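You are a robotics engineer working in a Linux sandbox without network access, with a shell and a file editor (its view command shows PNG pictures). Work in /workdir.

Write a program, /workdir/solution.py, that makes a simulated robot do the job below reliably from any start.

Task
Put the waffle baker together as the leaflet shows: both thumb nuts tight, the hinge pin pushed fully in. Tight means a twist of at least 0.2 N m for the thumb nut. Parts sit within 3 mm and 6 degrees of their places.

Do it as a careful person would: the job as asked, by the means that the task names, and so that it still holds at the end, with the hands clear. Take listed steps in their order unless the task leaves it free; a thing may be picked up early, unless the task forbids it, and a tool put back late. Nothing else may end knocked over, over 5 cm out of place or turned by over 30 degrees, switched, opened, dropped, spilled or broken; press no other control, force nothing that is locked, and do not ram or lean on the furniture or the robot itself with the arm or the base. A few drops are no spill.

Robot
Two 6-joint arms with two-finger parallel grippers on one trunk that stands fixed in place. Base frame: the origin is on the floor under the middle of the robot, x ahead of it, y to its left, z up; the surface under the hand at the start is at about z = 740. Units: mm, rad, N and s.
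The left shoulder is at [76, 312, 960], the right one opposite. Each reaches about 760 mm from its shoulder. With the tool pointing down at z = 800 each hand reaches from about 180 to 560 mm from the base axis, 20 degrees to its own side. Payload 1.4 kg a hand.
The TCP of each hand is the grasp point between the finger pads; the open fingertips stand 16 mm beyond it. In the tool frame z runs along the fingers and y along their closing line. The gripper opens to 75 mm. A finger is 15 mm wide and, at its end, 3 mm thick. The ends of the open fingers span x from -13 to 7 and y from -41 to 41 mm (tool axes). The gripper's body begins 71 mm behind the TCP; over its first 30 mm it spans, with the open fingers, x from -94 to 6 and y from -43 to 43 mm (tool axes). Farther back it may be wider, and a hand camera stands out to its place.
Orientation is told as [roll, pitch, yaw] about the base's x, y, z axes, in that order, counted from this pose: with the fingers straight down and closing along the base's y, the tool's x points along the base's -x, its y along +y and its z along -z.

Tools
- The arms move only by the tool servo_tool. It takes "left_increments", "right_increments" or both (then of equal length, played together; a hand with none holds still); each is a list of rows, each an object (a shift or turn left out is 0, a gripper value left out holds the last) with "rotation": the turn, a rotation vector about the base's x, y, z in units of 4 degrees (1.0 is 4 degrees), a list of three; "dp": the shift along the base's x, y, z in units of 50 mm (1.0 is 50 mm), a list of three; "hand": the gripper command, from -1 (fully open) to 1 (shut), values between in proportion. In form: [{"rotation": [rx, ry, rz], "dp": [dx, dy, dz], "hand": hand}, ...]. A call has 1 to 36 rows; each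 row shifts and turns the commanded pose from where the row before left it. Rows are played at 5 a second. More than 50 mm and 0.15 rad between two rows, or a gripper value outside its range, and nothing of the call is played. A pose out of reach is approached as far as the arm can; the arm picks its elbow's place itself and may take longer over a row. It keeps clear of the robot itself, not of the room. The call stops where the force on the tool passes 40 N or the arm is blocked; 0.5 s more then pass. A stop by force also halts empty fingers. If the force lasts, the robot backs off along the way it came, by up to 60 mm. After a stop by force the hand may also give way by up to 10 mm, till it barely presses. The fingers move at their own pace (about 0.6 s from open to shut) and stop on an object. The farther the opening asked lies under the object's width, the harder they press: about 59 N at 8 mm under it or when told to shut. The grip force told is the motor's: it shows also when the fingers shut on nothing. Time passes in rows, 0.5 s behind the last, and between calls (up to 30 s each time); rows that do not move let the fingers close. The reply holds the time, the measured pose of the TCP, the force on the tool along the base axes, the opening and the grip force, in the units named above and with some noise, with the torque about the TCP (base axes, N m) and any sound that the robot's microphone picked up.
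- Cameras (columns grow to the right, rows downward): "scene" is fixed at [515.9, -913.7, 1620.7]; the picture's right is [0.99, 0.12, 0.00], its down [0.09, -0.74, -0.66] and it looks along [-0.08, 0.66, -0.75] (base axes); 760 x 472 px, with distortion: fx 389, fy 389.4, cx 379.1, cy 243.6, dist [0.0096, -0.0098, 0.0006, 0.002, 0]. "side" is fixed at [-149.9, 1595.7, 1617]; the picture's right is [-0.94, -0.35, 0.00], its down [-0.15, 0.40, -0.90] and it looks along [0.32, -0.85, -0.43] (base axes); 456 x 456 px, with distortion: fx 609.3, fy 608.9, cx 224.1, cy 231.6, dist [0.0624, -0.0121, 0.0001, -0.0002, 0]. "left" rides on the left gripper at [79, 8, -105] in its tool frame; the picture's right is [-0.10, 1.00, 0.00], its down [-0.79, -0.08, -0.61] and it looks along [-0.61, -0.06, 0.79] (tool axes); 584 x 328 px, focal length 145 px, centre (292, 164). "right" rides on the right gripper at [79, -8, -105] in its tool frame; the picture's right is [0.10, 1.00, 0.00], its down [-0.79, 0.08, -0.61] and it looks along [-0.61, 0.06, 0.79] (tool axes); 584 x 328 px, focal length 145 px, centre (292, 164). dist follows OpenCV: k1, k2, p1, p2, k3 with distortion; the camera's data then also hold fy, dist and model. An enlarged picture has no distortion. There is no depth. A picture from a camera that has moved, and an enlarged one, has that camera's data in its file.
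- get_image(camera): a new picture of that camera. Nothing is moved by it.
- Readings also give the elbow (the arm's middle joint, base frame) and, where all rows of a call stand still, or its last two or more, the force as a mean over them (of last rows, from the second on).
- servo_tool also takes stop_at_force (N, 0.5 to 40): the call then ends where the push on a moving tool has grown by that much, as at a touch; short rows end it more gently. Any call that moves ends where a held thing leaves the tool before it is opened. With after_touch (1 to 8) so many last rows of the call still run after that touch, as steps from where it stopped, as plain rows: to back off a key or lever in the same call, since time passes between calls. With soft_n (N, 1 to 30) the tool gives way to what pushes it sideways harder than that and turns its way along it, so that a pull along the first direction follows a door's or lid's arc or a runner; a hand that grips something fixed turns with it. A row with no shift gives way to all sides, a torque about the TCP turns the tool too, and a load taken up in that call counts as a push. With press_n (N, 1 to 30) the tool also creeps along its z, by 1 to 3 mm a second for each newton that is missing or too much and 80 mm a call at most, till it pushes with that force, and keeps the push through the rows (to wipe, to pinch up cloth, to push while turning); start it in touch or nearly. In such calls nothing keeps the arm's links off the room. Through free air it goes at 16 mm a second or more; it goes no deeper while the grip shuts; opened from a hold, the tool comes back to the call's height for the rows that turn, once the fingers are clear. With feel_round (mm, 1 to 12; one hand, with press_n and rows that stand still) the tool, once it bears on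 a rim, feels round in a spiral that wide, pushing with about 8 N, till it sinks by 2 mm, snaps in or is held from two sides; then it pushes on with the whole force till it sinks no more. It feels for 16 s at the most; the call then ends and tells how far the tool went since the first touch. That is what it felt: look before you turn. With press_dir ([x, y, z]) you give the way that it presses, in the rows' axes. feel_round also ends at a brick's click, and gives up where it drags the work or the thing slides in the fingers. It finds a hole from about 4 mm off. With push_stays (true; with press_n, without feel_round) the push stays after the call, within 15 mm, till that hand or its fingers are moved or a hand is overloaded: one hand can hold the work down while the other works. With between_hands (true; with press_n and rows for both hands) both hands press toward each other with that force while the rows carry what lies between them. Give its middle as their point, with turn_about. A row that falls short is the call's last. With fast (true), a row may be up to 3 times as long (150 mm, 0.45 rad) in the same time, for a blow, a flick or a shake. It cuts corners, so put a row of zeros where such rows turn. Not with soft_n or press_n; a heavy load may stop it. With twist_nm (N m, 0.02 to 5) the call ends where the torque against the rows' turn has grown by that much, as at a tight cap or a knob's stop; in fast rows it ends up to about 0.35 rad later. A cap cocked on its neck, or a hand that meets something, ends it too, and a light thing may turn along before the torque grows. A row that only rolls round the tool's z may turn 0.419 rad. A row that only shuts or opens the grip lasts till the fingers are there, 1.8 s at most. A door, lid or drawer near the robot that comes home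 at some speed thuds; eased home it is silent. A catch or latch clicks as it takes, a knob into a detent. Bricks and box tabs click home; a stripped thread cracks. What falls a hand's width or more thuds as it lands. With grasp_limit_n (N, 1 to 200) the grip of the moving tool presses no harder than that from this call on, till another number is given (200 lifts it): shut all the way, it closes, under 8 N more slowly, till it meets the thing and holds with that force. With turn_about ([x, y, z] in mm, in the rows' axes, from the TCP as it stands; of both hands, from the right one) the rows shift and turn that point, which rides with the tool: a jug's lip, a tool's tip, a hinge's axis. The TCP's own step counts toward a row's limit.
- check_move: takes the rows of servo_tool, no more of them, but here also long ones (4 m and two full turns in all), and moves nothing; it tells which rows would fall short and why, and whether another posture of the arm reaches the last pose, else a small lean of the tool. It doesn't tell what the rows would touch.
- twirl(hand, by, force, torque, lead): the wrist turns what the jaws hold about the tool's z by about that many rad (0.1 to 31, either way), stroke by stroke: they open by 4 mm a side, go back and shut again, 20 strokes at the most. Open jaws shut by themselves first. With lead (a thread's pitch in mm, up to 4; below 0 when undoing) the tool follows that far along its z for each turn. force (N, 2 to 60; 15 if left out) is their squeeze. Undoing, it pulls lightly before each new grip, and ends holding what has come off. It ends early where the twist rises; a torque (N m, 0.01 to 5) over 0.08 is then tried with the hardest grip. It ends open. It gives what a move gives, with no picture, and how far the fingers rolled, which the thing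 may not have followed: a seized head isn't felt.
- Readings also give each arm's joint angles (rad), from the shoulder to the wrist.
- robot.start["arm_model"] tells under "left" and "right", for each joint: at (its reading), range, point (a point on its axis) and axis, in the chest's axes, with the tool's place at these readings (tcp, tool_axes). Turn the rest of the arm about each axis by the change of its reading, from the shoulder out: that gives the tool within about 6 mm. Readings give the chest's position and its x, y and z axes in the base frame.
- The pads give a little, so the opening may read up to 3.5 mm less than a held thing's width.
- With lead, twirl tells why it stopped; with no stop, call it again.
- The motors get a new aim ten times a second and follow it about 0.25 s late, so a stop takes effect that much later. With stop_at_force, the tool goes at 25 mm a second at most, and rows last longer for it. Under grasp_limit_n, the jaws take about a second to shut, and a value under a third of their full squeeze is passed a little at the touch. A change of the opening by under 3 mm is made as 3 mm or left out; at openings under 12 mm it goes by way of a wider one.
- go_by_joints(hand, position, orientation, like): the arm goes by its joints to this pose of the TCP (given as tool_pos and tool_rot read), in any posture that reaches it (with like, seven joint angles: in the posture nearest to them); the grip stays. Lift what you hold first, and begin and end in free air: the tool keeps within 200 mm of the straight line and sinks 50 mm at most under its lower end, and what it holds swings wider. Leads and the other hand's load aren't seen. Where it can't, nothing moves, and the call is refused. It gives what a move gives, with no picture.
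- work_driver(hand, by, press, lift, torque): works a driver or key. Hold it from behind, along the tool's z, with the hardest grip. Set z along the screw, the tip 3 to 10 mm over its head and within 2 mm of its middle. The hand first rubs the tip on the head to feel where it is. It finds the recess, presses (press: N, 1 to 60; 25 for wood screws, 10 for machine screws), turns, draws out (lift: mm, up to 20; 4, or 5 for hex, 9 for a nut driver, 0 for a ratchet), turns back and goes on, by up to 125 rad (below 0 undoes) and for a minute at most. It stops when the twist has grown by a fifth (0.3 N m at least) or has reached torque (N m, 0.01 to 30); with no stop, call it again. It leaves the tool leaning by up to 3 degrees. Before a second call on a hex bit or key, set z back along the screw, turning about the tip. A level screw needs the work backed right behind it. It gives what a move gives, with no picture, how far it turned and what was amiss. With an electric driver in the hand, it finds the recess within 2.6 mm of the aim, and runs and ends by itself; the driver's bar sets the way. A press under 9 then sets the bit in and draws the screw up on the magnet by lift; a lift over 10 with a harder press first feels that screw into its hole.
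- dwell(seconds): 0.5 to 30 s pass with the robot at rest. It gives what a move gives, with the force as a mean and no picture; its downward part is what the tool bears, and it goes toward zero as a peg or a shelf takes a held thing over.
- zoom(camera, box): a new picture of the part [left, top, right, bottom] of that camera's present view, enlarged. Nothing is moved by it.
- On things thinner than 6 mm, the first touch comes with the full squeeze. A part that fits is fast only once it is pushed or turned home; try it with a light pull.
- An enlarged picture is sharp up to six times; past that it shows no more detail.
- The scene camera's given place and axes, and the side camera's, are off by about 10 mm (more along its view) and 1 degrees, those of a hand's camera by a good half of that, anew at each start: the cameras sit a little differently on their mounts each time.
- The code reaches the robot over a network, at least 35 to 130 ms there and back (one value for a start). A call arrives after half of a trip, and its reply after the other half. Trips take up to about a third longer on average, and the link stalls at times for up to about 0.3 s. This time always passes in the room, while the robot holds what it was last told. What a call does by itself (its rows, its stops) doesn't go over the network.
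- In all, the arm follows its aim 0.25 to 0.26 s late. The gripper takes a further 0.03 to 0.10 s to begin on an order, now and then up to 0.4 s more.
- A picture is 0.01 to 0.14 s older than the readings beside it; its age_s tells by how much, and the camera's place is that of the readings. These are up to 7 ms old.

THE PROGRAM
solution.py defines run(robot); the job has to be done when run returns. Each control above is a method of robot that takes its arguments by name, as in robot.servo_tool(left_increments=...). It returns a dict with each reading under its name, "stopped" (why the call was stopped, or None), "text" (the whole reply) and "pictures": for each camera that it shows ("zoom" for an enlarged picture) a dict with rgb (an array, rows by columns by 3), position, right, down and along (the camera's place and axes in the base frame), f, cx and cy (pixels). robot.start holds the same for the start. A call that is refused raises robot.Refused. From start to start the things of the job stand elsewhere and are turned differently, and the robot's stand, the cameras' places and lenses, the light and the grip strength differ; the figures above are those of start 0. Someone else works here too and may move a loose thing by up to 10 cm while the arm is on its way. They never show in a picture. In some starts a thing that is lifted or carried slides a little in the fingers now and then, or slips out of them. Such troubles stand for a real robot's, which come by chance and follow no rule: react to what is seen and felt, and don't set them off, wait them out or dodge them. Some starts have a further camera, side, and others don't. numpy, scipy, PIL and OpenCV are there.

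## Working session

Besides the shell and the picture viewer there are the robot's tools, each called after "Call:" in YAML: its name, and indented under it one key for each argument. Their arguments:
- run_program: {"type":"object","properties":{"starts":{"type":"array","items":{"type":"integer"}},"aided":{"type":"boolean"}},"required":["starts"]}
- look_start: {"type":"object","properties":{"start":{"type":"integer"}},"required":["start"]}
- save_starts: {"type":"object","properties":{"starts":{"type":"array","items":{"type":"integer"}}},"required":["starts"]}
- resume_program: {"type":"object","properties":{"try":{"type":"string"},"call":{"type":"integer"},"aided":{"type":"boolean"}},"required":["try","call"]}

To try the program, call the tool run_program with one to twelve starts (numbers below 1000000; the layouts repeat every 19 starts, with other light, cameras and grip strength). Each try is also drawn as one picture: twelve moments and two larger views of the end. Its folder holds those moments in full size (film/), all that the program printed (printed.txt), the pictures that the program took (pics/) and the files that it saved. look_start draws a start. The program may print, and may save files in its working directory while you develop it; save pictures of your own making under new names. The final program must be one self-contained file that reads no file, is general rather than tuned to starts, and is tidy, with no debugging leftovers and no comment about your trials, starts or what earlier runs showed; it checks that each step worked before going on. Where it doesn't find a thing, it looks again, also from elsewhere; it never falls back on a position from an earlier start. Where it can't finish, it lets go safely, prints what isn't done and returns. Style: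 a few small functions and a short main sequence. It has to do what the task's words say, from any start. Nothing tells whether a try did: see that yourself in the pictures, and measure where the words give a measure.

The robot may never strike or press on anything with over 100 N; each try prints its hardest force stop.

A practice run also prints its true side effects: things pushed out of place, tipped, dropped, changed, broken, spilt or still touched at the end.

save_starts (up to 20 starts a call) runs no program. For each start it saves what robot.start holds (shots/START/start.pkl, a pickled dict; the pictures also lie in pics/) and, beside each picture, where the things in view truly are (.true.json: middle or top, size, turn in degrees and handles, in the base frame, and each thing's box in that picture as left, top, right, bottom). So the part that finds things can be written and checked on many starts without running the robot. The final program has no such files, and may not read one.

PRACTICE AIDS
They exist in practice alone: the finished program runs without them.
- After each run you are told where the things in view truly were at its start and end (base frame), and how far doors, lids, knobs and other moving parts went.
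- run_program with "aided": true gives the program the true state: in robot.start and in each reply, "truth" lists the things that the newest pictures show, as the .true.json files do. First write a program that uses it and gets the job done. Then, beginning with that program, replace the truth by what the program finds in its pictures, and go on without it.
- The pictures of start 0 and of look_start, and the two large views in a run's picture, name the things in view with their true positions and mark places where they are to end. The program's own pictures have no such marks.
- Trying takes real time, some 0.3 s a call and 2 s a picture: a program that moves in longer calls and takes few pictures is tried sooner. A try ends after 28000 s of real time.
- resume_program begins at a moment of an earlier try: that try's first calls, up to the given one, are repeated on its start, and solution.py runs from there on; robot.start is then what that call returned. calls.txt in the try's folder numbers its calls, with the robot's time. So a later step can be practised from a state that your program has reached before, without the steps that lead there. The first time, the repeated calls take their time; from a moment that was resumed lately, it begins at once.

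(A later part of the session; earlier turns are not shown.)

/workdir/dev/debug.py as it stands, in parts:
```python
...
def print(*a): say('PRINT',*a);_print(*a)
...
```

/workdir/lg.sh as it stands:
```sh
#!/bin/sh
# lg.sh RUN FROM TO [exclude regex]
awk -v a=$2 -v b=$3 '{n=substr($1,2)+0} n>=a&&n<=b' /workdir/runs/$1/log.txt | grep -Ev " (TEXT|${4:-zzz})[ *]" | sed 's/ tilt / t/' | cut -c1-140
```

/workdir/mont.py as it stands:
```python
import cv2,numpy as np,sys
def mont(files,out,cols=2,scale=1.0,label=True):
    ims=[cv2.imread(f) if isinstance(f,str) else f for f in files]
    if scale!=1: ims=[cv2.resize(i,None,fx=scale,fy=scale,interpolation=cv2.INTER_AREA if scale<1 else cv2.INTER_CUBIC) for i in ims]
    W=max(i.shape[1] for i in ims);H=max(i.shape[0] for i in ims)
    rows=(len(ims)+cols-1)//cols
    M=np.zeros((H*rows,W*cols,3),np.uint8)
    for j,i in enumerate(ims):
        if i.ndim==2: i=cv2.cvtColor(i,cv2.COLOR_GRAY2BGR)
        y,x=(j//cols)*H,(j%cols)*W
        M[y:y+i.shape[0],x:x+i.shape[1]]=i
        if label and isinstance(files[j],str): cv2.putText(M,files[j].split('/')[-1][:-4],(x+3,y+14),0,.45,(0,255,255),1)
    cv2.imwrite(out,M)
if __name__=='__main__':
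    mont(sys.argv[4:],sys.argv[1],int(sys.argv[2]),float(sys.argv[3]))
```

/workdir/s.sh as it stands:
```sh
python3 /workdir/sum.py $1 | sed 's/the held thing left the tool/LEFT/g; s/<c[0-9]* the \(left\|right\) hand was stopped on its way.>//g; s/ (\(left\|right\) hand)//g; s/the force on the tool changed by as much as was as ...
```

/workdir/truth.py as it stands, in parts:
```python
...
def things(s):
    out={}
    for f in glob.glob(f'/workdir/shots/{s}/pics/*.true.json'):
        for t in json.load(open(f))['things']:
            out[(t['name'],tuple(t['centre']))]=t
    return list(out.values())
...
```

Call:
run_program:
  starts: [38,29,30,50,33,34,36,23,35,40,44,47]
  aided: true

```text
start 38: the program ran to its end; ended at 1014 s after 580 calls; force stops 0; side effects: none; picture: runs/030_start38/film.png
truly, at the start (base frame, mm): waffle baker base middle [512.0, -29.0, 784.0], turned -96.0 degrees; drip ring middle [553.0, 239.0, 750.0], turned 163.0 degrees; waffle grid middle [515.0, -516.0, 749.0], turned 127.0 degrees; waffle baker lid middle [503.0, -263.0, 770.0], turned -5.0 degrees; hinge pin middle [375.0, 512.0, 747.0], turned -6.0 degrees; thumb nut middle [311.0, 72.0, 749.0], turned 34.0 degrees; thumb nut middle [339.0, 303.0, 757.0], turned 85.0 degrees; small parts board middle [364.0, 351.0, 748.0], turned -88.0 degrees; letter l tile middle [341.0, -742.0, 775.0], turned -96.0 degrees; letter f tile middle [410.0, -750.0, 775.0], turned -96.0 degrees; letter l tile middle [335.0, -798.0, 775.0], turned -96.0 degrees; letter a tile middle [480.0, -757.0, 775.0], turned -96.0 degrees; letter h tile middle [405.0, -805.0, 775.0], turned -96.0 degrees; tile holder middle [405.0, -805.0, 749.0], turned -96.0 degrees
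truly, at the end (base frame, mm): waffle baker base middle [512.0, -29.0, 784.0], turned -96.0 degrees; drip ring middle [527.0, -31.0, 772.0], turned 172.0 degrees; waffle grid middle [528.0, -30.0, 799.0], turned -96.0 degrees; waffle baker lid middle [544.0, -32.0, 833.0], turned -96.0 degrees; hinge pin middle [623.0, -50.0, 817.0], turned -96.0 degrees; thumb nut middle [518.0, -130.0, 809.0], turned -16.0 degrees; thumb nut middle [537.0, 69.0, 809.0], turned 12.0 degrees; small parts board middle [364.0, 351.0, 748.0], turned -88.0 degrees; letter l tile middle [341.0, -742.0, 775.0], turned -96.0 degrees; letter f tile middle [410.0, -750.0, 775.0], turned -96.0 degrees; letter l tile middle [335.0, -798.0, 775.0], turned -96.0 degrees; letter a tile middle [480.0, -757.0, 775.0], turned -96.0 degrees; letter h tile middle [405.0, -805.0, 775.0], turned -96.0 degrees
Mishap: the grid is not where it was.
Mishap: the pin has not gone in.
The waffle baker is together.

start 29: the program ran to its end; ended at 1544 s after 807 calls; force stops 0; side effects: none; picture: runs/030_start29/film.png
truly, at the start (base frame, mm): waffle baker base middle [490.0, -80.0, 784.0], turned -94.0 degrees; drip ring middle [492.0, 148.0, 750.0], turned -96.0 degrees; waffle grid middle [384.0, -556.0, 749.0], turned -29.0 degrees; waffle baker lid middle [461.0, -330.0, 770.0], turned -79.0 degrees; hinge pin middle [401.0, 420.0, 753.0], turned 11.0 degrees; thumb nut middle [289.0, 97.0, 749.0], turned 177.0 degrees; thumb nut middle [644.0, 124.0, 749.0], turned -162.0 degrees; small parts board middle [432.0, 360.0, 748.0], turned -106.0 degrees; letter l tile middle [347.0, -787.0, 775.0], turned -95.0 degrees; letter f tile middle [417.0, -793.0, 775.0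], turned -95.0 degrees; letter l tile middle [342.0, -843.0, 775.0], turned -95.0 degrees; letter a tile middle [487.0, -800.0, 775.0], turned -95.0 degrees; letter h tile middle [412.0, -849.0, 775.0], turned -95.0 degrees
truly, at the end (base frame, mm): waffle baker base middle [490.0, -80.0, 784.0], turned -94.0 degrees; drip ring middle [505.0, -81.0, 772.0], turned -71.0 degrees; waffle grid middle [505.0, -81.0, 799.0], turned 86.0 degrees; waffle baker lid middle [521.0, -81.0, 833.0], turned -96.0 degrees; hinge pin middle [602.0, -98.0, 817.0], turned -94.0 degrees; thumb nut middle [513.0, 18.0, 809.0], turned -138.0 degrees; thumb nut middle [498.0, -181.0, 809.0], turned 143.0 degrees; small parts board middle [432.0, 360.0, 748.0], turned -106.0 degrees; letter l tile middle [347.0, -787.0, 775.0], turned -95.0 degrees; letter f tile middle [417.0, -793.0, 775.0], turned -95.0 degrees
Mishap: the left hand was stopped on its way.
Mishap: the left hand was stopped on its way.
Mishap: the left hand was stopped on its way.
The waffle baker is together.

start 30: the program ran to its end; ended at 1343 s after 732 calls; force stops 0; side effects: none; picture: runs/030_start30/film.png
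truly, at the start (base frame, mm): waffle baker base middle [503.0, 35.0, 784.0], turned -89.0 degrees; drip ring middle [421.0, 274.0, 750.0], turned -78.0 degrees; waffle grid middle [452.0, -448.0, 749.0], turned 72.0 degrees; waffle baker lid middle [486.0, -211.0, 770.0], turned -88.0 degrees; hinge pin middle [266.0, 541.0, 747.0], turned -42.0 degrees; thumb nut middle [363.0, 554.0, 757.0], turned -105.0 degrees; thumb nut middle [624.0, 502.0, 749.0], turned -80.0 degrees; small parts board middle [358.0, 488.0, 748.0], turned -84.0 degrees; letter l tile middle [443.0, -675.0, 775.0], turned -89.0 degrees; letter f tile middle [513.0, -674.0, 775.0], turned -89.0 degrees; letter l tile middle [443.0, -731.0, 775.0], turned -89.0 degrees; letter h tile middle [513.0, -730.0, 775.0], turned -89.0 degrees; letter a tile middle [583.0, -673.0, 775.0], turned -89.0 degrees; tile holder middle [513.0, -730.0, 749.0], turned -89.0 degrees; letter m tile middle [444.0, -787.0, 775.0], turned -89.0 degrees
truly, at the end (base frame, mm): waffle baker base middle [503.0, 35.0, 784.0], turned -89.0 degrees; drip ring middle [519.0, 35.0, 772.0], turned 178.0 degrees; waffle grid middle [520.0, 35.0, 799.0], turned 91.0 degrees; waffle baker lid middle [536.0, 35.0, 833.0], turned -89.0 degrees; hinge pin middle [616.0, 27.0, 817.0], turned -89.0 degrees; thumb nut middle [517.0, 135.0, 809.0], turned 146.0 degrees; thumb nut middle [521.0, -65.0, 809.0], turned -154.0 degrees; small parts board middle [358.0, 488.0, 748.0], turned -84.0 degrees; letter l tile middle [443.0, -675.0, 775.0], turned -89.0 degrees; letter f tile middle [513.0, -674.0, 775.0], turned -89.0 degrees; letter l tile middle [443.0, -731.0, 775.0], turned -89.0 degrees; letter h tile middle [513.0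, -730.0, 775.0], turned -89.0 degrees; letter a tile middle [583.0, -673.0, 775.0], turned -89.0 degrees; letter m tile middle [444.0, -787.0, 775.0], turned -89.0 degrees
Mishap: the grid is not where it was.
Mishap: the pin is out of reach.
The waffle baker is together.

start 50: the program ran to its end; ended at 1215 s after 625 calls; force stops 0; side effects: wb pin on the floor; picture: runs/030_start50/film.png
truly, at the start (base frame, mm): waffle baker base middle [517.0, 33.0, 784.0], turned -95.0 degrees; drip ring middle [555.0, 295.0, 750.0], turned -91.0 degrees; waffle grid middle [551.0, -504.0, 749.0], turned 137.0 degrees; waffle baker lid middle [570.0, -242.0, 770.0], turned -72.0 degrees; hinge pin middle [588.0, 604.0, 748.0], turned -82.0 degrees; thumb nut middle [338.0, 481.0, 749.0], turned -119.0 degrees; thumb nut middle [317.0, 211.0, 749.0], turned -132.0 degrees; small parts board middle [547.0, 515.0, 748.0], turned -96.0 degrees; letter l tile middle [462.0, -692.0, 775.0], turned -89.0 degrees; letter f tile middle [532.0, -691.0, 775.0], turned -89.0 degrees; letter l tile middle [463.0, -748.0, 775.0], turned -89.0 degrees
truly, at the end (base frame, mm): waffle baker base middle [518.0, 33.0, 784.0], turned -95.0 degrees; drip ring middle [535.0, 32.0, 772.0], turned -117.0 degrees; waffle grid middle [534.0, 31.0, 799.0], turned -95.0 degrees; waffle baker lid middle [550.0, 30.0, 833.0], turned -94.0 degrees; hinge pin middle [698.0, 783.0, 7.0], turned -100.0 degrees; thumb nut middle [542.0, 131.0, 809.0], turned 142.0 degrees; thumb nut middle [525.0, -68.0, 809.0], turned -170.0 degrees; small parts board middle [547.0, 515.0, 748.0], turned -96.0 degrees; letter l tile middle [462.0, -692.0, 775.0], turned -89.0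 degrees; letter f tile middle [532.0, -691.0, 775.0], turned -89.0 degrees; letter l tile middle [463.0, -748.0, 775.0], turned -89.0 degrees; letter h tile middle [533.0, -747.0, 775.0], turned -89.0 degrees
Mishap: the left hand was stopped on its way.
Mishap: the grid has slipped.
Mishap: the right hand was stopped on its way.
Mishap: the nut has slipped.
Mishap: the left hand was stopped on its way.
Mishap: the fingers have missed the pin.
Giving up, as the pin could not be found. Not done: hinge pin.

start 33: the program ran to its end; ended at 1995 s after 904 calls; force stops 0; side effects: none; picture: runs/030_start33/film.png
truly, at the start (base frame, mm): waffle baker base middle [578.0, 28.0, 784.0], turned -84.0 degrees; drip ring middle [589.0, 276.0, 750.0], turned -179.0 degrees; waffle grid middle [527.0, -441.0, 749.0], turned -13.0 degrees; waffle baker lid middle [511.0, -210.0, 770.0], turned -95.0 degrees; hinge pin middle [369.0, 399.0, 747.0], turned 165.0 degrees; thumb nut middle [367.0, 321.0, 749.0], turned 180.0 degrees; thumb nut middle [240.0, 462.0, 749.0], turned 169.0 degrees; small parts board middle [464.0, 459.0, 748.0], turned -86.0 degrees; letter l tile middle [511.0, -695.0, 775.0], turned -86.0 degrees; letter f tile middle [581.0, -691.0, 775.0], turned -86.0 degrees; letter l tile middle [515.0, -751.0, 775.0], turned -86.0 degrees
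truly, at the end (base frame, mm): waffle baker base middle [578.0, 29.0, 784.0], turned -84.0 degrees; drip ring middle [595.0, 31.0, 772.0], turned 156.0 degrees; waffle grid middle [595.0, 31.0, 799.0], turned 96.0 degrees; waffle baker lid middle [610.0, 32.0, 833.0], turned -84.0 degrees; hinge pin middle [691.0, 31.0, 817.0], turned -84.0 degrees; thumb nut middle [605.0, -69.0, 809.0], turned -162.0 degrees; thumb nut middle [583.0, 130.0, 809.0], turned -10.0 degrees; small parts board middle [464.0, 459.0, 748.0], turned -86.0 degrees; letter l tile middle [511.0, -695.0, 775.0], turned -86.0 degrees
Mishap: the pin is not fully in.
Mishap: the pin is not fully in.
Mishap: the pin is not fully in.
Mishap: the pin is not fully in.
Mishap: the pin is out of reach.
Mishap: the pin is out of reach.
Mishap: the pin is not fully in.
Mishap: the pin is not fully in.
Mishap: the pin is not fully in.
Mishap: the pin is not fully in.
Mishap: the pin is not fully in.
Mishap: the pin is not fully in.
Giving up, as the pin could not be fitted. Not done: hinge pin.

start 34: the program ran to its end; ended at 994 s after 495 calls; force stops 0; side effects: none; picture: runs/030_start34/film.png
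truly, at the start (base frame, mm): waffle baker base middle [590.0, -26.0, 784.0], turned -87.0 degrees; drip ring middle [534.0, 213.0, 750.0], turned -92.0 degrees; waffle grid middle [428.0, -488.0, 749.0], turned -126.0 degrees; waffle baker lid middle [563.0, -266.0, 770.0], turned -93.0 degrees; hinge pin middle [539.0, 347.0, 747.0], turned -137.0 degrees; thumb nut middle [651.0, 504.0, 749.0], turned -135.0 degrees; thumb nut middle [410.0, 34.0, 749.0], turned 138.0 degrees; small parts board middle [450.0, 403.0, 748.0], turned -91.0 degrees; letter l tile middle [458.0, -747.0, 775.0], turned -92.0 degrees; letter l tile middle [457.0, -803.0, 775.0], turned -92.0 degrees; letter f tile middle [528.0, -749.0, 775.0], turned -92.0 degrees
truly, at the end (base frame, mm): waffle baker base middle [590.0, -26.0, 784.0], turned -87.0 degrees; drip ring middle [607.0, -25.0, 772.0], turned -147.0 degrees; waffle grid middle [606.0, -24.0, 799.0], turned -86.0 degrees; waffle baker lid middle [563.0, -266.0, 770.0], turned -93.0 degrees; hinge pin middle [539.0, 347.0, 747.0], turned -137.0 degrees; thumb nut middle [600.0, 75.0, 809.0], turned 174.0 degrees; thumb nut middle [612.0, -125.0, 809.0], turned 134.0 degrees; small parts board middle [450.0, 403.0, 748.0], turned -91.0 degrees; letter l tile middle [458.0, -747.0, 775.0], turned -92.0 degrees
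Mishap: the lid is out of reach.
Mishap: the lid is out of reach.
Mishap: the lid is out of reach.
Mishap: the lid is out of reach.
Mishap: the lid is out of reach.
Mishap: the lid is out of reach.
Mishap: the lid is out of reach.
Mishap: the lid is out of reach.
Mishap: the lid is out of reach.
Mishap: the lid is out of reach.
Mishap: the lid is out of reach.
Mishap: the lid is out of reach.
Mishap: the lid is out of reach.
Mishap: the lid is out of reach.
Giving up, as the lid could not be fitted. Not done: lid, hinge pin.

start 36: the program ran to its end; ended at 1010 s after 541 calls; force stops 0; side effects: none; picture: runs/030_start36/film.png
truly, at the start (base frame, mm): waffle baker base middle [546.0, 23.0, 784.0], turned -100.0 degrees; drip ring middle [595.0, 259.0, 750.0], turned -97.0 degrees; waffle grid middle [480.0, -447.0, 749.0], turned -25.0 degrees; waffle baker lid middle [520.0, -200.0, 770.0], turned -97.0 degrees; hinge pin middle [479.0, 532.0, 747.0], turned 123.0 degrees; thumb nut middle [443.0, 442.0, 749.0], turned -99.0 degrees; thumb nut middle [417.0, 339.0, 749.0], turned 139.0 degrees; letter l tile middle [406.0, -689.0, 775.0], turned -97.0 degrees; letter f tile middle [476.0, -697.0, 775.0], turned -97.0 degrees; small parts board middle [565.0, 455.0, 748.0], turned -97.0 degrees; letter l tile middle [400.0, -745.0, 775.0], turned -97.0 degrees; letter h tile middle [469.0, -753.0, 775.0], turned -97.0 degrees; letter a tile middle [545.0, -705.0, 775.0], turned -97.0 degrees
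truly, at the end (base frame, mm): waffle baker base middle [546.0, 23.0, 784.0], turned -100.0 degrees; drip ring middle [562.0, 20.0, 772.0], turned -122.0 degrees; waffle grid middle [562.0, 21.0, 799.0], turned -100.0 degrees; waffle baker lid middle [578.0, 18.0, 833.0], turned -100.0 degrees; hinge pin middle [655.0, -7.0, 817.0], turned -101.0 degrees; thumb nut middle [579.0, 119.0, 809.0], turned 161.0 degrees; thumb nut middle [544.0, -78.0, 809.0], turned 134.0 degrees; letter l tile middle [406.0, -689.0, 775.0], turned -97.0 degrees; small parts board middle [565.0, 455.0, 748.0], turned -97.0 degrees; letter f tile middle [476.0, -697.0, 775.0], turned -97.0 degrees; letter l tile middle [400.0, -745.0, 775.0], turned -97.0 degrees; letter h tile middle [469.0, -753.0, 775.0], turned -97.0 degrees; letter a tile middle [545.0, -705.0, 775.0], turned -97.0 degrees; tile holder middle [469.0, -753.0, 749.0], turned -97.0 degrees; letter m tile middle [393.0, -800.0, 775.0], turned -97.0 degrees
The waffle baker is together.

start 23: the program ran to its end; ended at 1006 s after 568 calls; force stops 0; side effects: none; picture: runs/030_start23/film.png
truly, at the start (base frame, mm): waffle baker base middle [534.0, 9.0, 784.0], turned -91.0 degrees; drip ring middle [386.0, 254.0, 750.0], turned -8.0 degrees; waffle grid middle [451.0, -433.0, 749.0], turned -110.0 degrees; waffle baker lid middle [415.0, -207.0, 770.0], turned -91.0 degrees; hinge pin middle [430.0, 487.0, 747.0], turned 96.0 degrees; thumb nut middle [341.0, 506.0, 749.0], turned 21.0 degrees; thumb nut middle [351.0, 383.0, 749.0], turned -165.0 degrees
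truly, at the end (base frame, mm): waffle baker base middle [534.0, 9.0, 784.0], turned -91.0 degrees; drip ring middle [550.0, 9.0, 772.0], turned -128.0 degrees; waffle grid middle [551.0, 9.0, 799.0], turned -91.0 degrees; waffle baker lid middle [566.0, 8.0, 833.0], turned -91.0 degrees; hinge pin middle [646.0, -4.0, 817.0], turned -93.0 degrees; thumb nut middle [552.0, 109.0, 809.0], turned 5.0 degrees; thumb nut middle [548.0, -91.0, 809.0], turned 15.0 degrees; small parts board middle [496.0, 492.0, 748.0], turned -95.0 degrees; letter l tile middle [397.0, -704.0, 775.0], turned -92.0 degrees; letter f tile middle [467.0, -706.0, 775.0], turned -92.0 degrees; letter l tile middle [396.0, -760.0, 775.0], turned -92.0 degrees; letter a tile middle [537.0, -709.0, 775.0], turned -92.0 degrees; letter h tile middle [466.0, -762.0, 775.0], turned -92.0 degrees
Mishap: the left hand was stopped on its way.
The waffle baker is together.

start 35: the program ran to its end; ended at 1026 s after 566 calls; force stops 1, the hardest at 40 N; side effects: none; picture: runs/030_start35/film.png
truly, at the start (base frame, mm): waffle baker base middle [567.0, 96.0, 784.0], turned -90.0 degrees; drip ring middle [504.0, 326.0, 750.0], turned -88.0 degrees; waffle grid middle [575.0, -422.0, 749.0], turned -63.0 degrees; waffle baker lid middle [525.0, -146.0, 770.0], turned -83.0 degrees; hinge pin middle [331.0, 579.0, 747.0], turned 70.0 degrees; thumb nut middle [664.0, 328.0, 749.0], turned 88.0 degrees; thumb nut middle [389.0, 464.0, 757.0], turned -94.0 degrees; small parts board middle [383.0, 523.0, 748.0], turned -114.0 degrees
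truly, at the end (base frame, mm): waffle baker base middle [567.0, 96.0, 784.0], turned -90.0 degrees; drip ring middle [584.0, 95.0, 772.0], turned -146.0 degrees; waffle grid middle [585.0, 96.0, 799.0], turned 90.0 degrees; waffle baker lid middle [599.0, 96.0, 833.0], turned -90.0 degrees; hinge pin middle [680.0, 86.0, 817.0], turned -92.0 degrees; thumb nut middle [583.0, -4.0, 809.0], turned 19.0 degrees; thumb nut middle [583.0, 196.0, 809.0], turned 147.0 degrees; small parts board middle [383.0, 523.0, 748.0], turned -114.0 degrees; letter l tile middle [512.0, -638.0, 775.0], turned -88.0 degrees; letter l tile middle [514.0, -694.0, 775.0], turned -88.0 degrees; letter f tile middle [582.0, -636.0, 775.0], turned -88.0 degrees; letter h tile middle [584.0, -692.0, 775.0], turned -88.0 degrees; letter m tile middle [516.0, -750.0, 775.0], turned -88.0 degrees
Mishap: the right hand was stopped on its way.
Mishap: the nut has slipped.
The waffle baker is together.

start 40: the program ran to its end; ended at 804 s after 435 calls; force stops 0; side effects: none; picture: runs/030_start40/film.png
truly, at the start (base frame, mm): waffle baker base middle [501.0, 75.0, 784.0], turned -89.0 degrees; drip ring middle [471.0, 313.0, 750.0], turned -89.0 degrees; waffle grid middle [665.0, -379.0, 749.0], turned 93.0 degrees; waffle baker lid middle [547.0, -153.0, 770.0], turned -93.0 degrees; hinge pin middle [430.0, 504.0, 755.0], turned -82.0 degrees; thumb nut middle [199.0, 314.0, 749.0], turned -15.0 degrees; thumb nut middle [594.0, 228.0, 749.0], turned -3.0 degrees; small parts board middle [449.0, 503.0, 748.0], turned -98.0 degrees
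truly, at the end (base frame, mm): waffle baker base middle [501.0, 75.0, 784.0], turned -89.0 degrees; drip ring middle [517.0, 75.0, 772.0], turned -161.0 degrees; waffle grid middle [518.0, 76.0, 799.0], turned 91.0 degrees; waffle baker lid middle [547.0, -153.0, 770.0], turned -93.0 degrees; hinge pin middle [430.0, 504.0, 755.0], turned -82.0 degrees; thumb nut middle [199.0, 314.0, 749.0], turned -15.0 degrees; thumb nut middle [514.0, 176.0, 809.0], turned -38.0 degrees; small parts board middle [449.0, 503.0, 748.0], turned -98.0 degrees; letter l tile middle [438.0, -650.0, 775.0], turned -89.0 degrees; letter f tile middle [508.0, -649.0, 775.0], turned -89.0 degrees; letter l tile middle [439.0, -706.0, 775.0], turned -89.0 degrees; letter h tile middle [509.0, -705.0, 775.0], turned -89.0 degrees; letter a tile middle [578.0, -647.0, 775.0], turned -89.0 degrees; letter m tile middle [440.0, -762.0, 775.0], turned -89.0 degrees; tile holder middle [509.0, -705.0, 749.0], turned -89.0 degrees; letter e tile middle [579.0, -703.0, 775.0], turned -89.0 degrees
Giving up, as the nut could not be found. Not done: right thumb nut, lid, hinge pin.

start 44: the program ran to its end; ended at 1843 s after 914 calls; force stops 0; side effects: none; picture: runs/030_start44/film.png
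truly, at the start (base frame, mm): waffle baker base middle [521.0, -85.0, 784.0], turned -94.0 degrees; drip ring middle [487.0, 142.0, 750.0], turned -93.0 degrees; waffle grid middle [421.0, -554.0, 749.0], turned 160.0 degrees; waffle baker lid middle [437.0, -314.0, 770.0], turned 89.0 degrees; hinge pin middle [407.0, 357.0, 747.0], turned -102.0 degrees; thumb nut middle [283.0, 258.0, 749.0], turned 17.0 degrees; thumb nut middle [580.0, 275.0, 749.0], turned -72.0 degrees; small parts board middle [473.0, 337.0, 748.0], turned -93.0 degrees
truly, at the end (base frame, mm): waffle baker base middle [521.0, -85.0, 784.0], turned -94.0 degrees; drip ring middle [536.0, -87.0, 772.0], turned -129.0 degrees; waffle grid middle [537.0, -86.0, 799.0], turned -94.0 degrees; waffle baker lid middle [552.0, -87.0, 833.0], turned -94.0 degrees; hinge pin middle [334.0, 7.0, 747.0], turned -91.0 degrees; thumb nut middle [529.0, -186.0, 809.0], turned -172.0 degrees; thumb nut middle [544.0, 14.0, 809.0], turned -107.0 degrees; small parts board middle [473.0, 337.0, 748.0], turned -93.0 degrees; letter l tile middle [380.0, -815.0, 775.0], turned -93.0 degrees
Mishap: the lid is not where it was.
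Mishap: the pin is not where it was.
Mishap: the left hand was stopped on its way.
Mishap: the left hand was stopped on its way.
Mishap: the left hand was stopped on its way.
Mishap: the left hand was stopped on its way.
Mishap: the left hand was stopped on its way.
Mishap: the left hand was stopped on its way.
Mishap: the left hand was stopped on its way.
Mishap: the pin has not gone in.
Mishap: the left hand was stopped on its way.
Mishap: the pin has not gone in.
Mishap: the left hand was stopped on its way.
Mishap: the left hand was stopped on its way.
Giving up, as the pin could not be fitted. Not done: hinge pin.

start 47: the program ran to its end; ended at 1156 s after 706 calls; force stops 0; side effects: none; picture: runs/030_start47/film.png
truly, at the start (base frame, mm): waffle baker base middle [507.0, -142.0, 784.0], turned -105.0 degrees; drip ring middle [511.0, 97.0, 750.0], turned -96.0 degrees; waffle grid middle [504.0, -613.0, 749.0], turned 171.0 degrees; waffle baker lid middle [418.0, -377.0, 770.0], turned -92.0 degrees; hinge pin middle [517.0, 337.0, 747.0], turned -34.0 degrees; thumb nut middle [649.0, 171.0, 749.0], turned -88.0 degrees; thumb nut middle [274.0, 53.0, 749.0], turned -130.0 degrees; small parts board middle [433.0, 320.0, 748.0], turned -91.0 degrees; letter l tile middle [353.0, -853.0, 775.0], turned -96.0 degrees
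truly, at the end (base frame, mm): waffle baker base middle [507.0, -142.0, 784.0], turned -105.0 degrees; drip ring middle [523.0, -146.0, 772.0], turned -142.0 degrees; waffle grid middle [522.0, -146.0, 799.0], turned -105.0 degrees; waffle baker lid middle [538.0, -150.0, 833.0], turned -105.0 degrees; hinge pin middle [613.0, -181.0, 817.0], turned -106.0 degrees; thumb nut middle [547.0, -50.0, 809.0], turned -114.0 degrees; thumb nut middle [497.0, -243.0, 809.0], turned 149.0 degrees; small parts board middle [433.0, 320.0, 748.0], turned -91.0 degrees
Mishap: the pin has not gone in.
The waffle baker is together.
```

```bash
cd /workdir; ./s.sh 030 | cut -c1-900; cat truth.py | head -30
```

```text
030_start23: | c50 RING l i10 d0.0 p2 s(-0.0,0.9) | c101 GRID r i16 d0.2 p-5 s(0.1,1.3) | c169 NUT l i8 d0.3 p-0 s(0.1,0.5) screw l20 t19 | c266 NUT l <c280 row 8: LEFT>  | c289 NUT l | c309 NUT r i17 d0.1 p2 s(-0.2,0.2) screw r20 t19 | c433 LID r i10 d0.3 p-9 s(0.2,0.7) | c484 PIN l | c504 PIN r i11 d1.0 p2 s(1.4,0.9) h(0.8,0.1) <c567 together.> [c568 cpu169 real1318 pics249 clk1006]
030_start29: c129 FOUND ['base', 'board', 'ring', 'grid', 'lid', 'pin', 'nut'] | c129 RING l i8 d-0.1 p2 s(0.2,0.4) | c175 GRID r i9 d0.1 p-1 s(0.1,1.0) | c221 NUT l i12 d0.5 p1 s(0.1,0.3) screw l21 t18 | c338 NUT l | c358 NUT r i11 d0.4 p2 s(0.4,0.5) screw r21 t18 | c458 LID r i10 d0.5 p0 s(0.3,0.7) | c508 PIN l | c528 PIN r <c545 SHORT ['left hand out of reach, approached as far as the arm can: row 28 (row 28: the arm would meet the other arm; short by >  | c567 PIN r <c583 SHORT ['left hand out of reach, approached as far as the arm can: row 28 (row 28: the arm would meet the other arm; short by >  | c655 PIN r <c671 SHORT ['left hand out of reach, approached as far as the arm can: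 row 28 (row 28: the arm would meet the other arm; short by >  | c694 PIN r i28 d-0.4 p4 s(0.1,1.2) h(0.4,0.1) <c806 together.> [c807 cpu229 real1716 pics349 clk1544]
030_start30: c131 FOUND ['base', 'board', 'ring', 'grid', 'lid', 'nut', 'nut'] | c131 RING l i12 d-0.0 p0 s(-0.0,0.3) | c187 GRID r <c194 the grid is not where it was.> | c204 GRID r i11 d0.2 p-4 s(0.2,1.0) | c257 NUT l i8 d0.2 p1 s(0.2,0.4) screw l21 t18 | c351 NUT l i17 d0.2 p-0 s(0.2,0.2) screw r20 t19 | c473 LID r i13 d0.5 p-3 s(1.0,2.4) <c563 the pin is out of reach.> | c596 PIN l | c616 PIN r i27 d1.1 p4 s(2.2,0.7) h(0.1,0.1) <c731 together.> [c732 cpu265 real1619 pics342 clk1343]
030_start33: | c43 RING l i11 d0.2 p3 s(-0.0,1.3) | c96 GRID r i12 d0.1 p-6 s(0.1,1.3) | c154 NUT l i10 d0.1 p1 s(0.1,0.3) screw l20 t19 | c256 NUT l i9 d0.1 p1 s(-0.1,0.5) screw r16 t23 | c362 LID r | c381 LID l i10 d0.3 p-7 s(0.0,0.9) | c430 PIN l | c450 PIN r i9 d0.3 p1 s(0.2,0.8) h(0.1,0.0) h(0.1,0.0) h(0.0,0.0) <c530 the pin is not fully in.> s(1.3,2.9) h(0.7,0.0) h(0.3,0.0) h(0.2,0.0) <c570 the pin is not fully in.> s(1.4,1.8) h(0.7,0.0) h(0.3,0.0) h(0.2,0.0) <c610 the pin is not fully in.> s(1.2,2.5) h(0.6,0.0) h(0.3,0.0) h(0.1,0.0) <c652 the pin is not fully in.> s(-0.6,11.3) <c659 the pin is out of reach.> s(-0.9,12.9) <c666 the pin is out of reach.> s(1.1,3.2) h(0.5,0.0) h(0.3,0.0) h(0.1,0.0) <c707 the pin is not fully in.> s(0.5,5.4) h(0.2,0.0) h(0.1,0.0) h(0.1,0.0) <c745 the pin is not fully in.> s(1.1,2.7) h(0.5,0.0) h(0.3,0.0) h(0.1,0.0) <c786 the pin is not fully in.> s(1.
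030_start34: | c87 RING l i9 d0.2 p-0 s(0.0,0.9) | c135 GRID r i13 d0.1 p-6 s(0.1,1.4) | c196 NUT l i9 d0.0 p-0 s(0.3,0.2) screw l17 t22 | c302 NUT r i8 d0.2 p-0 s(0.2,0.5) screw r17 t21 <c401 row 7: LEFT> t1 <c403 the lid is out of reach.> <c410 the lid is out of reach.> <c417 the lid is out of reach.> <c424 the lid is out of reach.> <c431 the lid is out of reach.> <c438 the lid is out of reach.> <c445 the lid is out of reach.> <c452 the lid is out of reach.> <c459 the lid is out of reach.> <c466 the lid is out of reach.> <c473 the lid is out of reach.> <c480 the lid is out of reach.> <c487 the lid is out of reach.> <c494 the lid is out of reach.> <c494 Giving up, as the lid could not be fitted. Not done: lid, hinge pin.> [c495 cpu133 real1218 pics208 clk994]
030_start35: | c38 RING l i9 d0.1 p2 s(0.1,0.7) | c85 GRID r <c98 row 3: LEFT>  | c108 GRID r <c125 row 4: TOUCH> <c126 row 2: the force on the tool passed its limit at 40 N > | c128 GRID l i10 d0.4 p-4 s(0.2,1.3) | c178 NUT l | c198 NUT l <c208 row 3: LEFT> <c208 the nut has slipped.> | c217 NUT l i7 d0.3 p1 s(0.2,0.6) screw l20 t19 | c308 NUT l i8 d-0.0 p2 s(0.0,0.4) screw r16 t23 | c412 LID r | c430 LID l i11 d0.3 p-6 s(0.1,0.8) | c484 PIN l | c506 PIN r i9 d-0.1 p0 s(0.3,1.3) h(0.1,0.1) <c565 together.> [c566 cpu133 real1298 pics223 clk1026]
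030_start36: | c79 RING l i12 d-0.1 p1 s(0.0,0.8) | c136 GRID r i8 d0.3 p-5 s(0.1,0.5) | c183 NUT l i10 d0.2 p-0 s(0.3,0.4) screw l20 t19 | c286 NUT l i14 d0.1 p1 s(0.0,0.2) screw r21 t18 | c394 LID r | c415 LID l i8 d0.3 p-9 s(0.3,0.7) | c460 PIN l | c478 PIN r i10 d-1.8 p2 <c528 SHORT ['right hand out of reach, approached as far as the arm can: row 5 (row 5: the arm would meet the other arm; short by 9> s(-0.3,2.1) h(0.5,0.1) <c540 together.> [c541 cpu152 real1337 pics237 clk1010]
030_start38: | c40 RING l i11 d0.5 p1 s(0.2,0.2) | c90 GRID r <c93 the grid is not where it was.> | c102 GRID r i12 d0.1 p-1 s(0.1,0.6) | c158 NUT l | c177 NUT l i11 d0.0 p1 s(0.1,0.3) screw l21 t18 | c280 NUT r i15 d0.2 p-0 s(-0.1,0.3) screw r20 t19 | c396 LID r i11 d0.5 p-4 s(0.3,1.6) | c450 PIN l | c468 PIN r i1 d76.3 p3 <c495 the pin has not gone in.> | c513 PIN r i12 d-1.6 p9 <c568 SHORT ['right hand out of reach, approached as far as the arm can: row 3 (row 3: the arm would meet the other arm; short by 9> s(0.1,1.1) h(0.7,0.1) <c579 together.> [c580 cpu144 real1316 pics260 clk1013]
030_start40: c125 FOUND ['base', 'board', 'ring', 'grid', 'lid', 'pin', 'nut'] | c125 RING l i9 d0.3 p1 s(0.1,0.6) | c173 GRID r i10 d-0.1 p-5 s(0.1,1.2) | c225 NUT l i10 d0.5 p2 s(0.2,0.4) screw l21 t18 <c434 Giving up, as the nut could not be found. Not done: right thumb nut, lid, hinge pin.> [c435 cpu107 real882 pics192 clk803]
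030_start44: | c42 RING r i10 d0.0 p2 s(0.2,0.5) | c94 GRID r i8 d0.0 p-1 s(0.2,1.1) | c137 NUT l i11 d0.2 p1 s(0.1,0.4) screw l20 t19 | c241 NUT r i8 d-0.1 p1 s(-0.0,0.1) screw r20 t20 | c340 LID r <c342 the lid is not where it was.> | c351 LID r | c367 LID r i15 d0.3 p-6 s(0.4,0.3) | c433 PIN l <c436 the pin is not where it was.> | c448 PIN l | c464 PIN r <c481 SHORT ['left hand out of reach, approached as far as the arm can: row 28 (row 28: the arm would meet the other arm; short by >  | c501 PIN r <c518 SHORT ['left hand out of reach, approached as far as the arm can: row 28 (row 28: the arm would meet the other arm; short by >  | c534 PIN r <c548 SHORT ['left hand out of reach, approached as far as the arm can: row 28 (row 28: the arm would meet the other arm; short by >  | c566 PIN r <c581 SHORT ['left hand out of reach, approached as far as the arm can: row 28 (row 28: the arm wou
030_start47: | c49 RING r i10 d-0.3 p2 s(0.1,1.2) | c99 GRID r i10 d0.1 p-1 s(0.1,0.5) | c149 NUT l i11 d-0.1 p-0 s(0.1,0.4) screw r21 t18 | c253 NUT r i8 d0.2 p2 s(0.0,0.3) screw r21 t18 | c347 LID r i11 d0.3 p-1 s(0.2,1.0) | c400 PIN l | c422 PIN r i21 d1.6 p6 <c503 SHORT ['right hand out of reach, approached as far as the arm can: row 1 (row 1: the arm would meet the other arm; short by 4> i1 d1.6 p-0 <c506 SHORT ['right hand out of reach, approached as far as the arm can: row 1 (row 1: the arm would meet the other arm; short by 4> i1 d1.6 p-0 <c509 SHORT ['right hand out of reach, approached as far as the arm can: row 1 (row 1: the arm would meet the other arm; short by 4> i1 d1.6 p-0 <c512 SHORT ['right hand out of reach, approached as far as the arm can: row 1 (row 1: the arm would meet the other arm; short by 4> i1 d1.6 p-0 <c515 SHORT ['right hand out of reach, approached as far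 
030_start50: | c87 RING l <c97 row 4: LEFT>  | c106 RING l i11 d0.1 p1 s(0.0,1.0) | c160 GRID r <c176 the grid has slipped.> <c177 row 29: LEFT>  | c187 GRID r i10 d0.1 p-6 s(0.1,0.7) | c238 NUT l <c251 the nut has slipped.> <c252 row 1: LEFT>  | c261 NUT l i9 d0.2 p1 s(0.3,0.5) screw l21 t18 | c356 NUT r i11 d0.1 p0 s(0.1,0.1) screw r20 t19 | c460 LID r i12 d0.2 p-9 s(0.4,0.5) | c514 PIN l <c526 the fingers have missed the pin.> <c624 Giving up, as the pin could not be found. Not done: hinge pin.> [c625 cpu243 real1469 pics270 clk1215]
import json,glob,pickle
def things(s):
    out={}
    for f in glob.glob(f'/workdir/shots/{s}/pics/*.true.json'):
        for t in json.load(open(f))['things']:
            out[(t['name'],tuple(t['centre']))]=t
    return list(out.values())
if __name__=='__main__':
  for s in range(19):
    st=pickle.load(open(f'shots/{s}/start.pkl','rb'))
    print('==',s,list(st['pictures']),st['pictures']['scene']['position'],st['chest position'],st['left_tool_pos'],st['right_tool_pos'])
    T=things(s)
    main=['waffle baker base','drip ring','waffle grid','waffle baker lid','hinge pin','thumb nut','small parts board']
    for n in main:
        for t in T:
            if t['name']==n: print('  ',n[-10:],[int(a) for a in t['centre']],[int(a) for a in t['size']],int(t['yaw']),t['tilt'] or '')
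    print('   other',{t['name'] for t in T if t['name'] not in main})
```

```bash
cd /workdir && python3 - <<'E'
from truth import things
for s in (2,6,12,0,9):
    T=things(s)
    print(s,[(t['name'][-4:],[int(a) for a in t['centre']],int(t['yaw'])) for t in T if t['name'] in ['waffle baker base','drip ring','waffle grid','waffle baker lid','hinge pin','thumb nut','small parts board']])
E
cat dev/plan.py; ls shots
```

```text
2 [('base', [501, 76, 784], -89), ('ring', [471, 313, 750], -89), ('grid', [666, -379, 749], 93), (' lid', [547, -153, 770], -93), (' pin', [430, 504, 755], -82), (' nut', [199, 314, 749], -15), (' nut', [593, 228, 749], -3), ('oard', [449, 503, 748], -98)]
6 [('base', [521, -85, 784], -94), ('ring', [487, 142, 750], -93), ('grid', [421, -554, 749], 160), (' lid', [437, -314, 770], 89), (' pin', [407, 357, 747], -102), (' nut', [283, 258, 749], 17), (' nut', [580, 275, 749], -72), ('oard', [473, 337, 748], -93)]
12 [('base', [517, 33, 784], -95), ('ring', [555, 295, 750], -91), ('grid', [551, -504, 749], 137), (' lid', [570, -242, 770], -72), (' pin', [587, 604, 748], -82), (' nut', [338, 482, 749], -119), (' nut', [317, 212, 749], -132), ('oard', [547, 515, 748], -96)]
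0 [('base', [512, -29, 784], -96), ('ring', [553, 239, 750], 163), ('grid', [515, -516, 749], 127), (' lid', [503, -263, 770], -5), (' pin', [375, 512, 747], -6), (' nut', [311, 72, 749], 34), (' nut', [339, 303, 757], 85), ('oard', [364, 351, 748], -88)]
9 [('base', [507, -142, 784], -105), ('ring', [511, 97, 750], -96), ('grid', [504, -612, 749], 171), (' lid', [418, -377, 770], -92), (' pin', [517, 337, 747], -34), (' nut', [649, 172, 749], -88), (' nut', [274, 53, 749], -130), ('oard', [433, 320, 748], -91)]
# offline route planning on the true layouts
exec(open('/workdir/dev/load.py').read())
np.set_printoptions(precision=0)
def e6(T): return np.r_[T[:3,3],Rotation.from_matrix(T[:3,:3]).as_euler('xyz',degrees=True)].round().astype(int).tolist()
NAMES={'waffle baker base':'base','drip ring':'ring','waffle grid':'grid','waffle baker lid':'lid','hinge pin':'pin','thumb nut':'nut','small parts board':'board'}
MID=dict(base=(-16,0,44.5),ring=(0,0,10),grid=(0,0,9),lid=(16,0,30.5),pin=(28,0,0),nut=(0,0,9.5),board=(0,0,8))
YAW=dict(base=90,grid=90,lid=90,pin=180)
def setup(l):
    class R: start=pickle.load(open(f'/workdir/shots/{l}/start.pkl','rb'))
    b=Bench(R)
    for t in things(l):
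        n=NAMES.get(t['name'])
        if n:
            p=[p for p in b.parts if p.name==n and not p.known][0]
            p.expect(shift(*t['centre'])@turn(Z,(t['yaw']+YAW.get(n,0))*DEG)@turn(Y,5*DEG*(n=='pin'))@shift(*-np.array(MID[n])),doubt(1,1))
    return b
def lean(T): return int(round(np.arccos(-T[2,2])/DEG*np.sign(T[2,0]*-1 or 1)))
if __name__=='__main__':
  for l in map(int,sys.argv[1:]) if sys.argv[1:] else range(19):
    b=setup(l);out=[];t0=time.time();nuts=sorted(b.nuts,key=lambda n:-n.pose[1,3])
    for p,seat in zip([b.ring,b.grid,*nuts,b.lid,b.pin],[RING_SEAT,GRID_SEAT,*NUT_SEATS,LID_SEAT,PIN_SEAT]):
        s=p.name+':'
        for k in range(4):
            try: r=Route(b,p,seat)
            except Trouble as e: s+='FAIL';p.expect(b.base.pose@seat.goals[0],doubt(1,1),b.base);break
            a=r.arm;a.posture=postures(a.root,p.pose@r.grasp);c=r.lying(a,r.grasp[None],r.grasps,p.pose[None])[0,0]
            goal,stop=r.next_place();s+=f"{a.side[0].upper()}{lean(r.grasp)}{'s' if r.grasps.thickness==7 else ''}({c:.1f})"
            if goal is None: p.expect(stop,doubt(1,1));s+=f'>{e6(stop)[0]},{e6(stop)[1]}>'
            else:
                s+=f'({r.seating(a,r.grasp[None],r.grasps).min():.1f})';p.expect(b.base.pose@goal,doubt(1,1),b.base);break
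        if p.name=='nut': a,T=widest_stroke(b,p,seat);s+=f'[{a.side[0]}{lean(T[0])} {7*len(T)-7}]'
        out.append(s)
    print(l,' '.join(out),f'{time.time()-t0:.0f}s',flush=True)
0
1
10
11
12
13
14
15
16
17
18
2
3
4
5
6
7
8
9
```

```bash
cd /workdir && for r in 40 29 30; do echo == $r; ./lg.sh 030_start$r 0 131 'base|board|grid|lid|ring|fingers' | cut -c1-125 | head -24; done
```

```text
== 40
c32 o14 l nut q0.55 n77 inn [7.3 -2.2 -6.3 0 -0.3 0] at [77.8 151 0 0 -0.1 0] err [-1.9 -5.5 0.5] t0
c32 o14 l pin q0.39 n100 inn [0.4 -0.3 0.9 0 -4.8 -2] at [-69.6 406.9 10 -0.2 0.5 98] err [10.2 2 -5.1] t5
c38 o17 l nut q0.58 n71 inn [-1.6 -0.1 2.3 0 0.3 0] at [79.3 160.3 0.1 0 -0.1 1] err [4.1 1.8 0.5] t0
c40 o18 l pin q0.37 n120 inn [-3.1 -2.9 6.3 0 -7.4 -0.9] at [-87.6 409.2 13.9 -0.1 -2.1 98.2] err [2.8 5.5 0.2] t5
c125 FOUND ['base', 'board', 'ring', 'grid', 'lid', 'pin', 'nut']
== 29
c24 o10 l pin q0.38 n93 inn [-0.9 -0.4 1.2 0 4.9 -0.4] at [-99.9 514.6 9.9 0 10.3 -166.7] err [10.4 4.8 -7.5] t11
c30 o13 l pin q0.38 n117 inn [-0.5 -0.2 5.9 0 -0.6 0.4] at [-100 508.9 14 0.1 4.8 -164] err [9.9 -2.2 -0.7] t11
c36 o16 l nut q0.61 n74 inn [5.6 -5.6 -11.2 -0.2 -0.1 0] at [-218.2 170 -0.6 -0.1 -0.1 3.6] err [9.8 -4 0.5] t0
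c38 o17 l nut q0.59 n63 inn [-0.5 0.3 3.7 -0.1 0.5 0.1] at [-212.4 167.8 -0.6 -0.1 -0.1 3.6] err [15.4 -6.5 0.5] t0
c40 o18 l nut q0.55 n74 inn [-0.7 -0.8 0.9 -0.2 -0.7 0] at [135.4 218.6 0.1 -0.1 -0.1 3.6] err [10.7 -4.8 0.5] t0
c46 o21 l nut q0.54 n76 inn [0.7 -0.9 -1.4 -0.1 -0.9 0] at [122.9 215.2 0.1 0 -0.2 4.7] err [7.4 -9.5 0.5] t0
c90 o41 l nut q0.53 n76 inn [6.1 -7.6 -9.3 -0.3 -0.3 0] at [122.5 214.6 0 -0.1 -0.3 4.4] err [10.1 -6.1 0.5] t0
c96 o44 l nut q0.53 n74 inn [1.8 -0.4 -2.6 -0.5 -0.7 0] at [122.7 215.5 0 -0.2 -0.3 4.5] err [10.6 -5.5 0.5] t0
c129 FOUND ['base', 'board', 'ring', 'grid', 'lid', 'pin', 'nut']
== 30
c24 o10 l nut q0.44 n71 inn [-4 -4.7 9.5 0.8 -0.7 0.1] at [-148.6 528.4 2.5 0.1 -0.1 0.4] err [5.5 3.4 -5] t0
c30 o13 l nut q0.51 n60 inn [-2.2 -1.1 10.6 -0.4 0.5 0] at [-149.2 527.1 6.7 0 -0.1 0.4] err [6.3 1.8 -1.1] t0
c36 o16 l nut q0.61 n75 inn [11.2 2.1 -11.7 0.1 -0.2 0] at [116.7 467.3 0.9 0.1 -0.1 0.3] err [9.6 -7.4 0.5] t0
c44 o20 l nut q0.62 n73 inn [6.3 2.1 -7.8 0.1 -0.4 0] at [115.9 467.3 0.7 0.1 -0.1 0.3] err [9.3 -7.2 0.5] t0
c48 o22 l nut q0.58 n76 inn [11.3 1.9 -10.6 0.1 -0.1 0] at [118.6 468.4 0.6 0.1 -0.1 0.3] err [11.8 -6.1 0.5] t0
c50 o23 l nut q0.55 n76 inn [-2.9 -2 3.3 0 -0.3 0] at [116.3 470.1 0.7 0.1 -0.1 0.3] err [9.6 -4.4 0.5] t0
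c54 o25 l pin q0.29 n99 inn [3 1.1 -0.5 0 -0.1 -1.5] at [-152.2 51.4 9.5 -0.1 5.4 -91.3] err [96.4 -488.8 0] t5
c67 o31 r pin q0.25 n92 inn [1.8 -0.5 1.7 0 0 2.2] at [61.7 -119.7 9.2 -0.1 5.3 178.5] err [296.1 -623.5 0] t5
c86 o40 l pin q0.27 n65 inn [3.5 -4.3 1.5 0 0 -2.4] at [-136.4 114.8 10 -0.1 5.4 -4] err [148.2 -394.7 0] t5
c100 o47 l pin q0.38 n57 inn [0.1 0.7 -0.2 0 0 1.5] at [102.7 114.3 9.8 0 5.3 -176.2] err [331.1 -389.2 0] t5
c104 o49 l pin q0.33 n97 inn [-0.7 -0.4 -1.3 0 0 1] at [-152.6 46.1 9.7 0.1 5.5 -90.6] err [105.9 -489.8 0] t5
c113 o53 r pin q0.34 n74 inn [-14.2 3.8 -3.2 0 0.2 -3] at [-108.2 -117.1 9.2 -0.2 5.3 -2.8] err [183.4 -623.7 0] t5
c131 FOUND ['base', 'board', 'ring', 'grid', 'lid', 'nut', 'nut']
```

```bash
cd /workdir && python3 mont.py v/a.png 4 0.6 runs/030_start29/o0{18,19,21,22}.jpg runs/030_start30/o0{16,17,10,11}.jpg runs/030_start40/o0{19,20,21,22,23,24,25,26,31,32,33,34}.jpg
```

```text
(no output)
```

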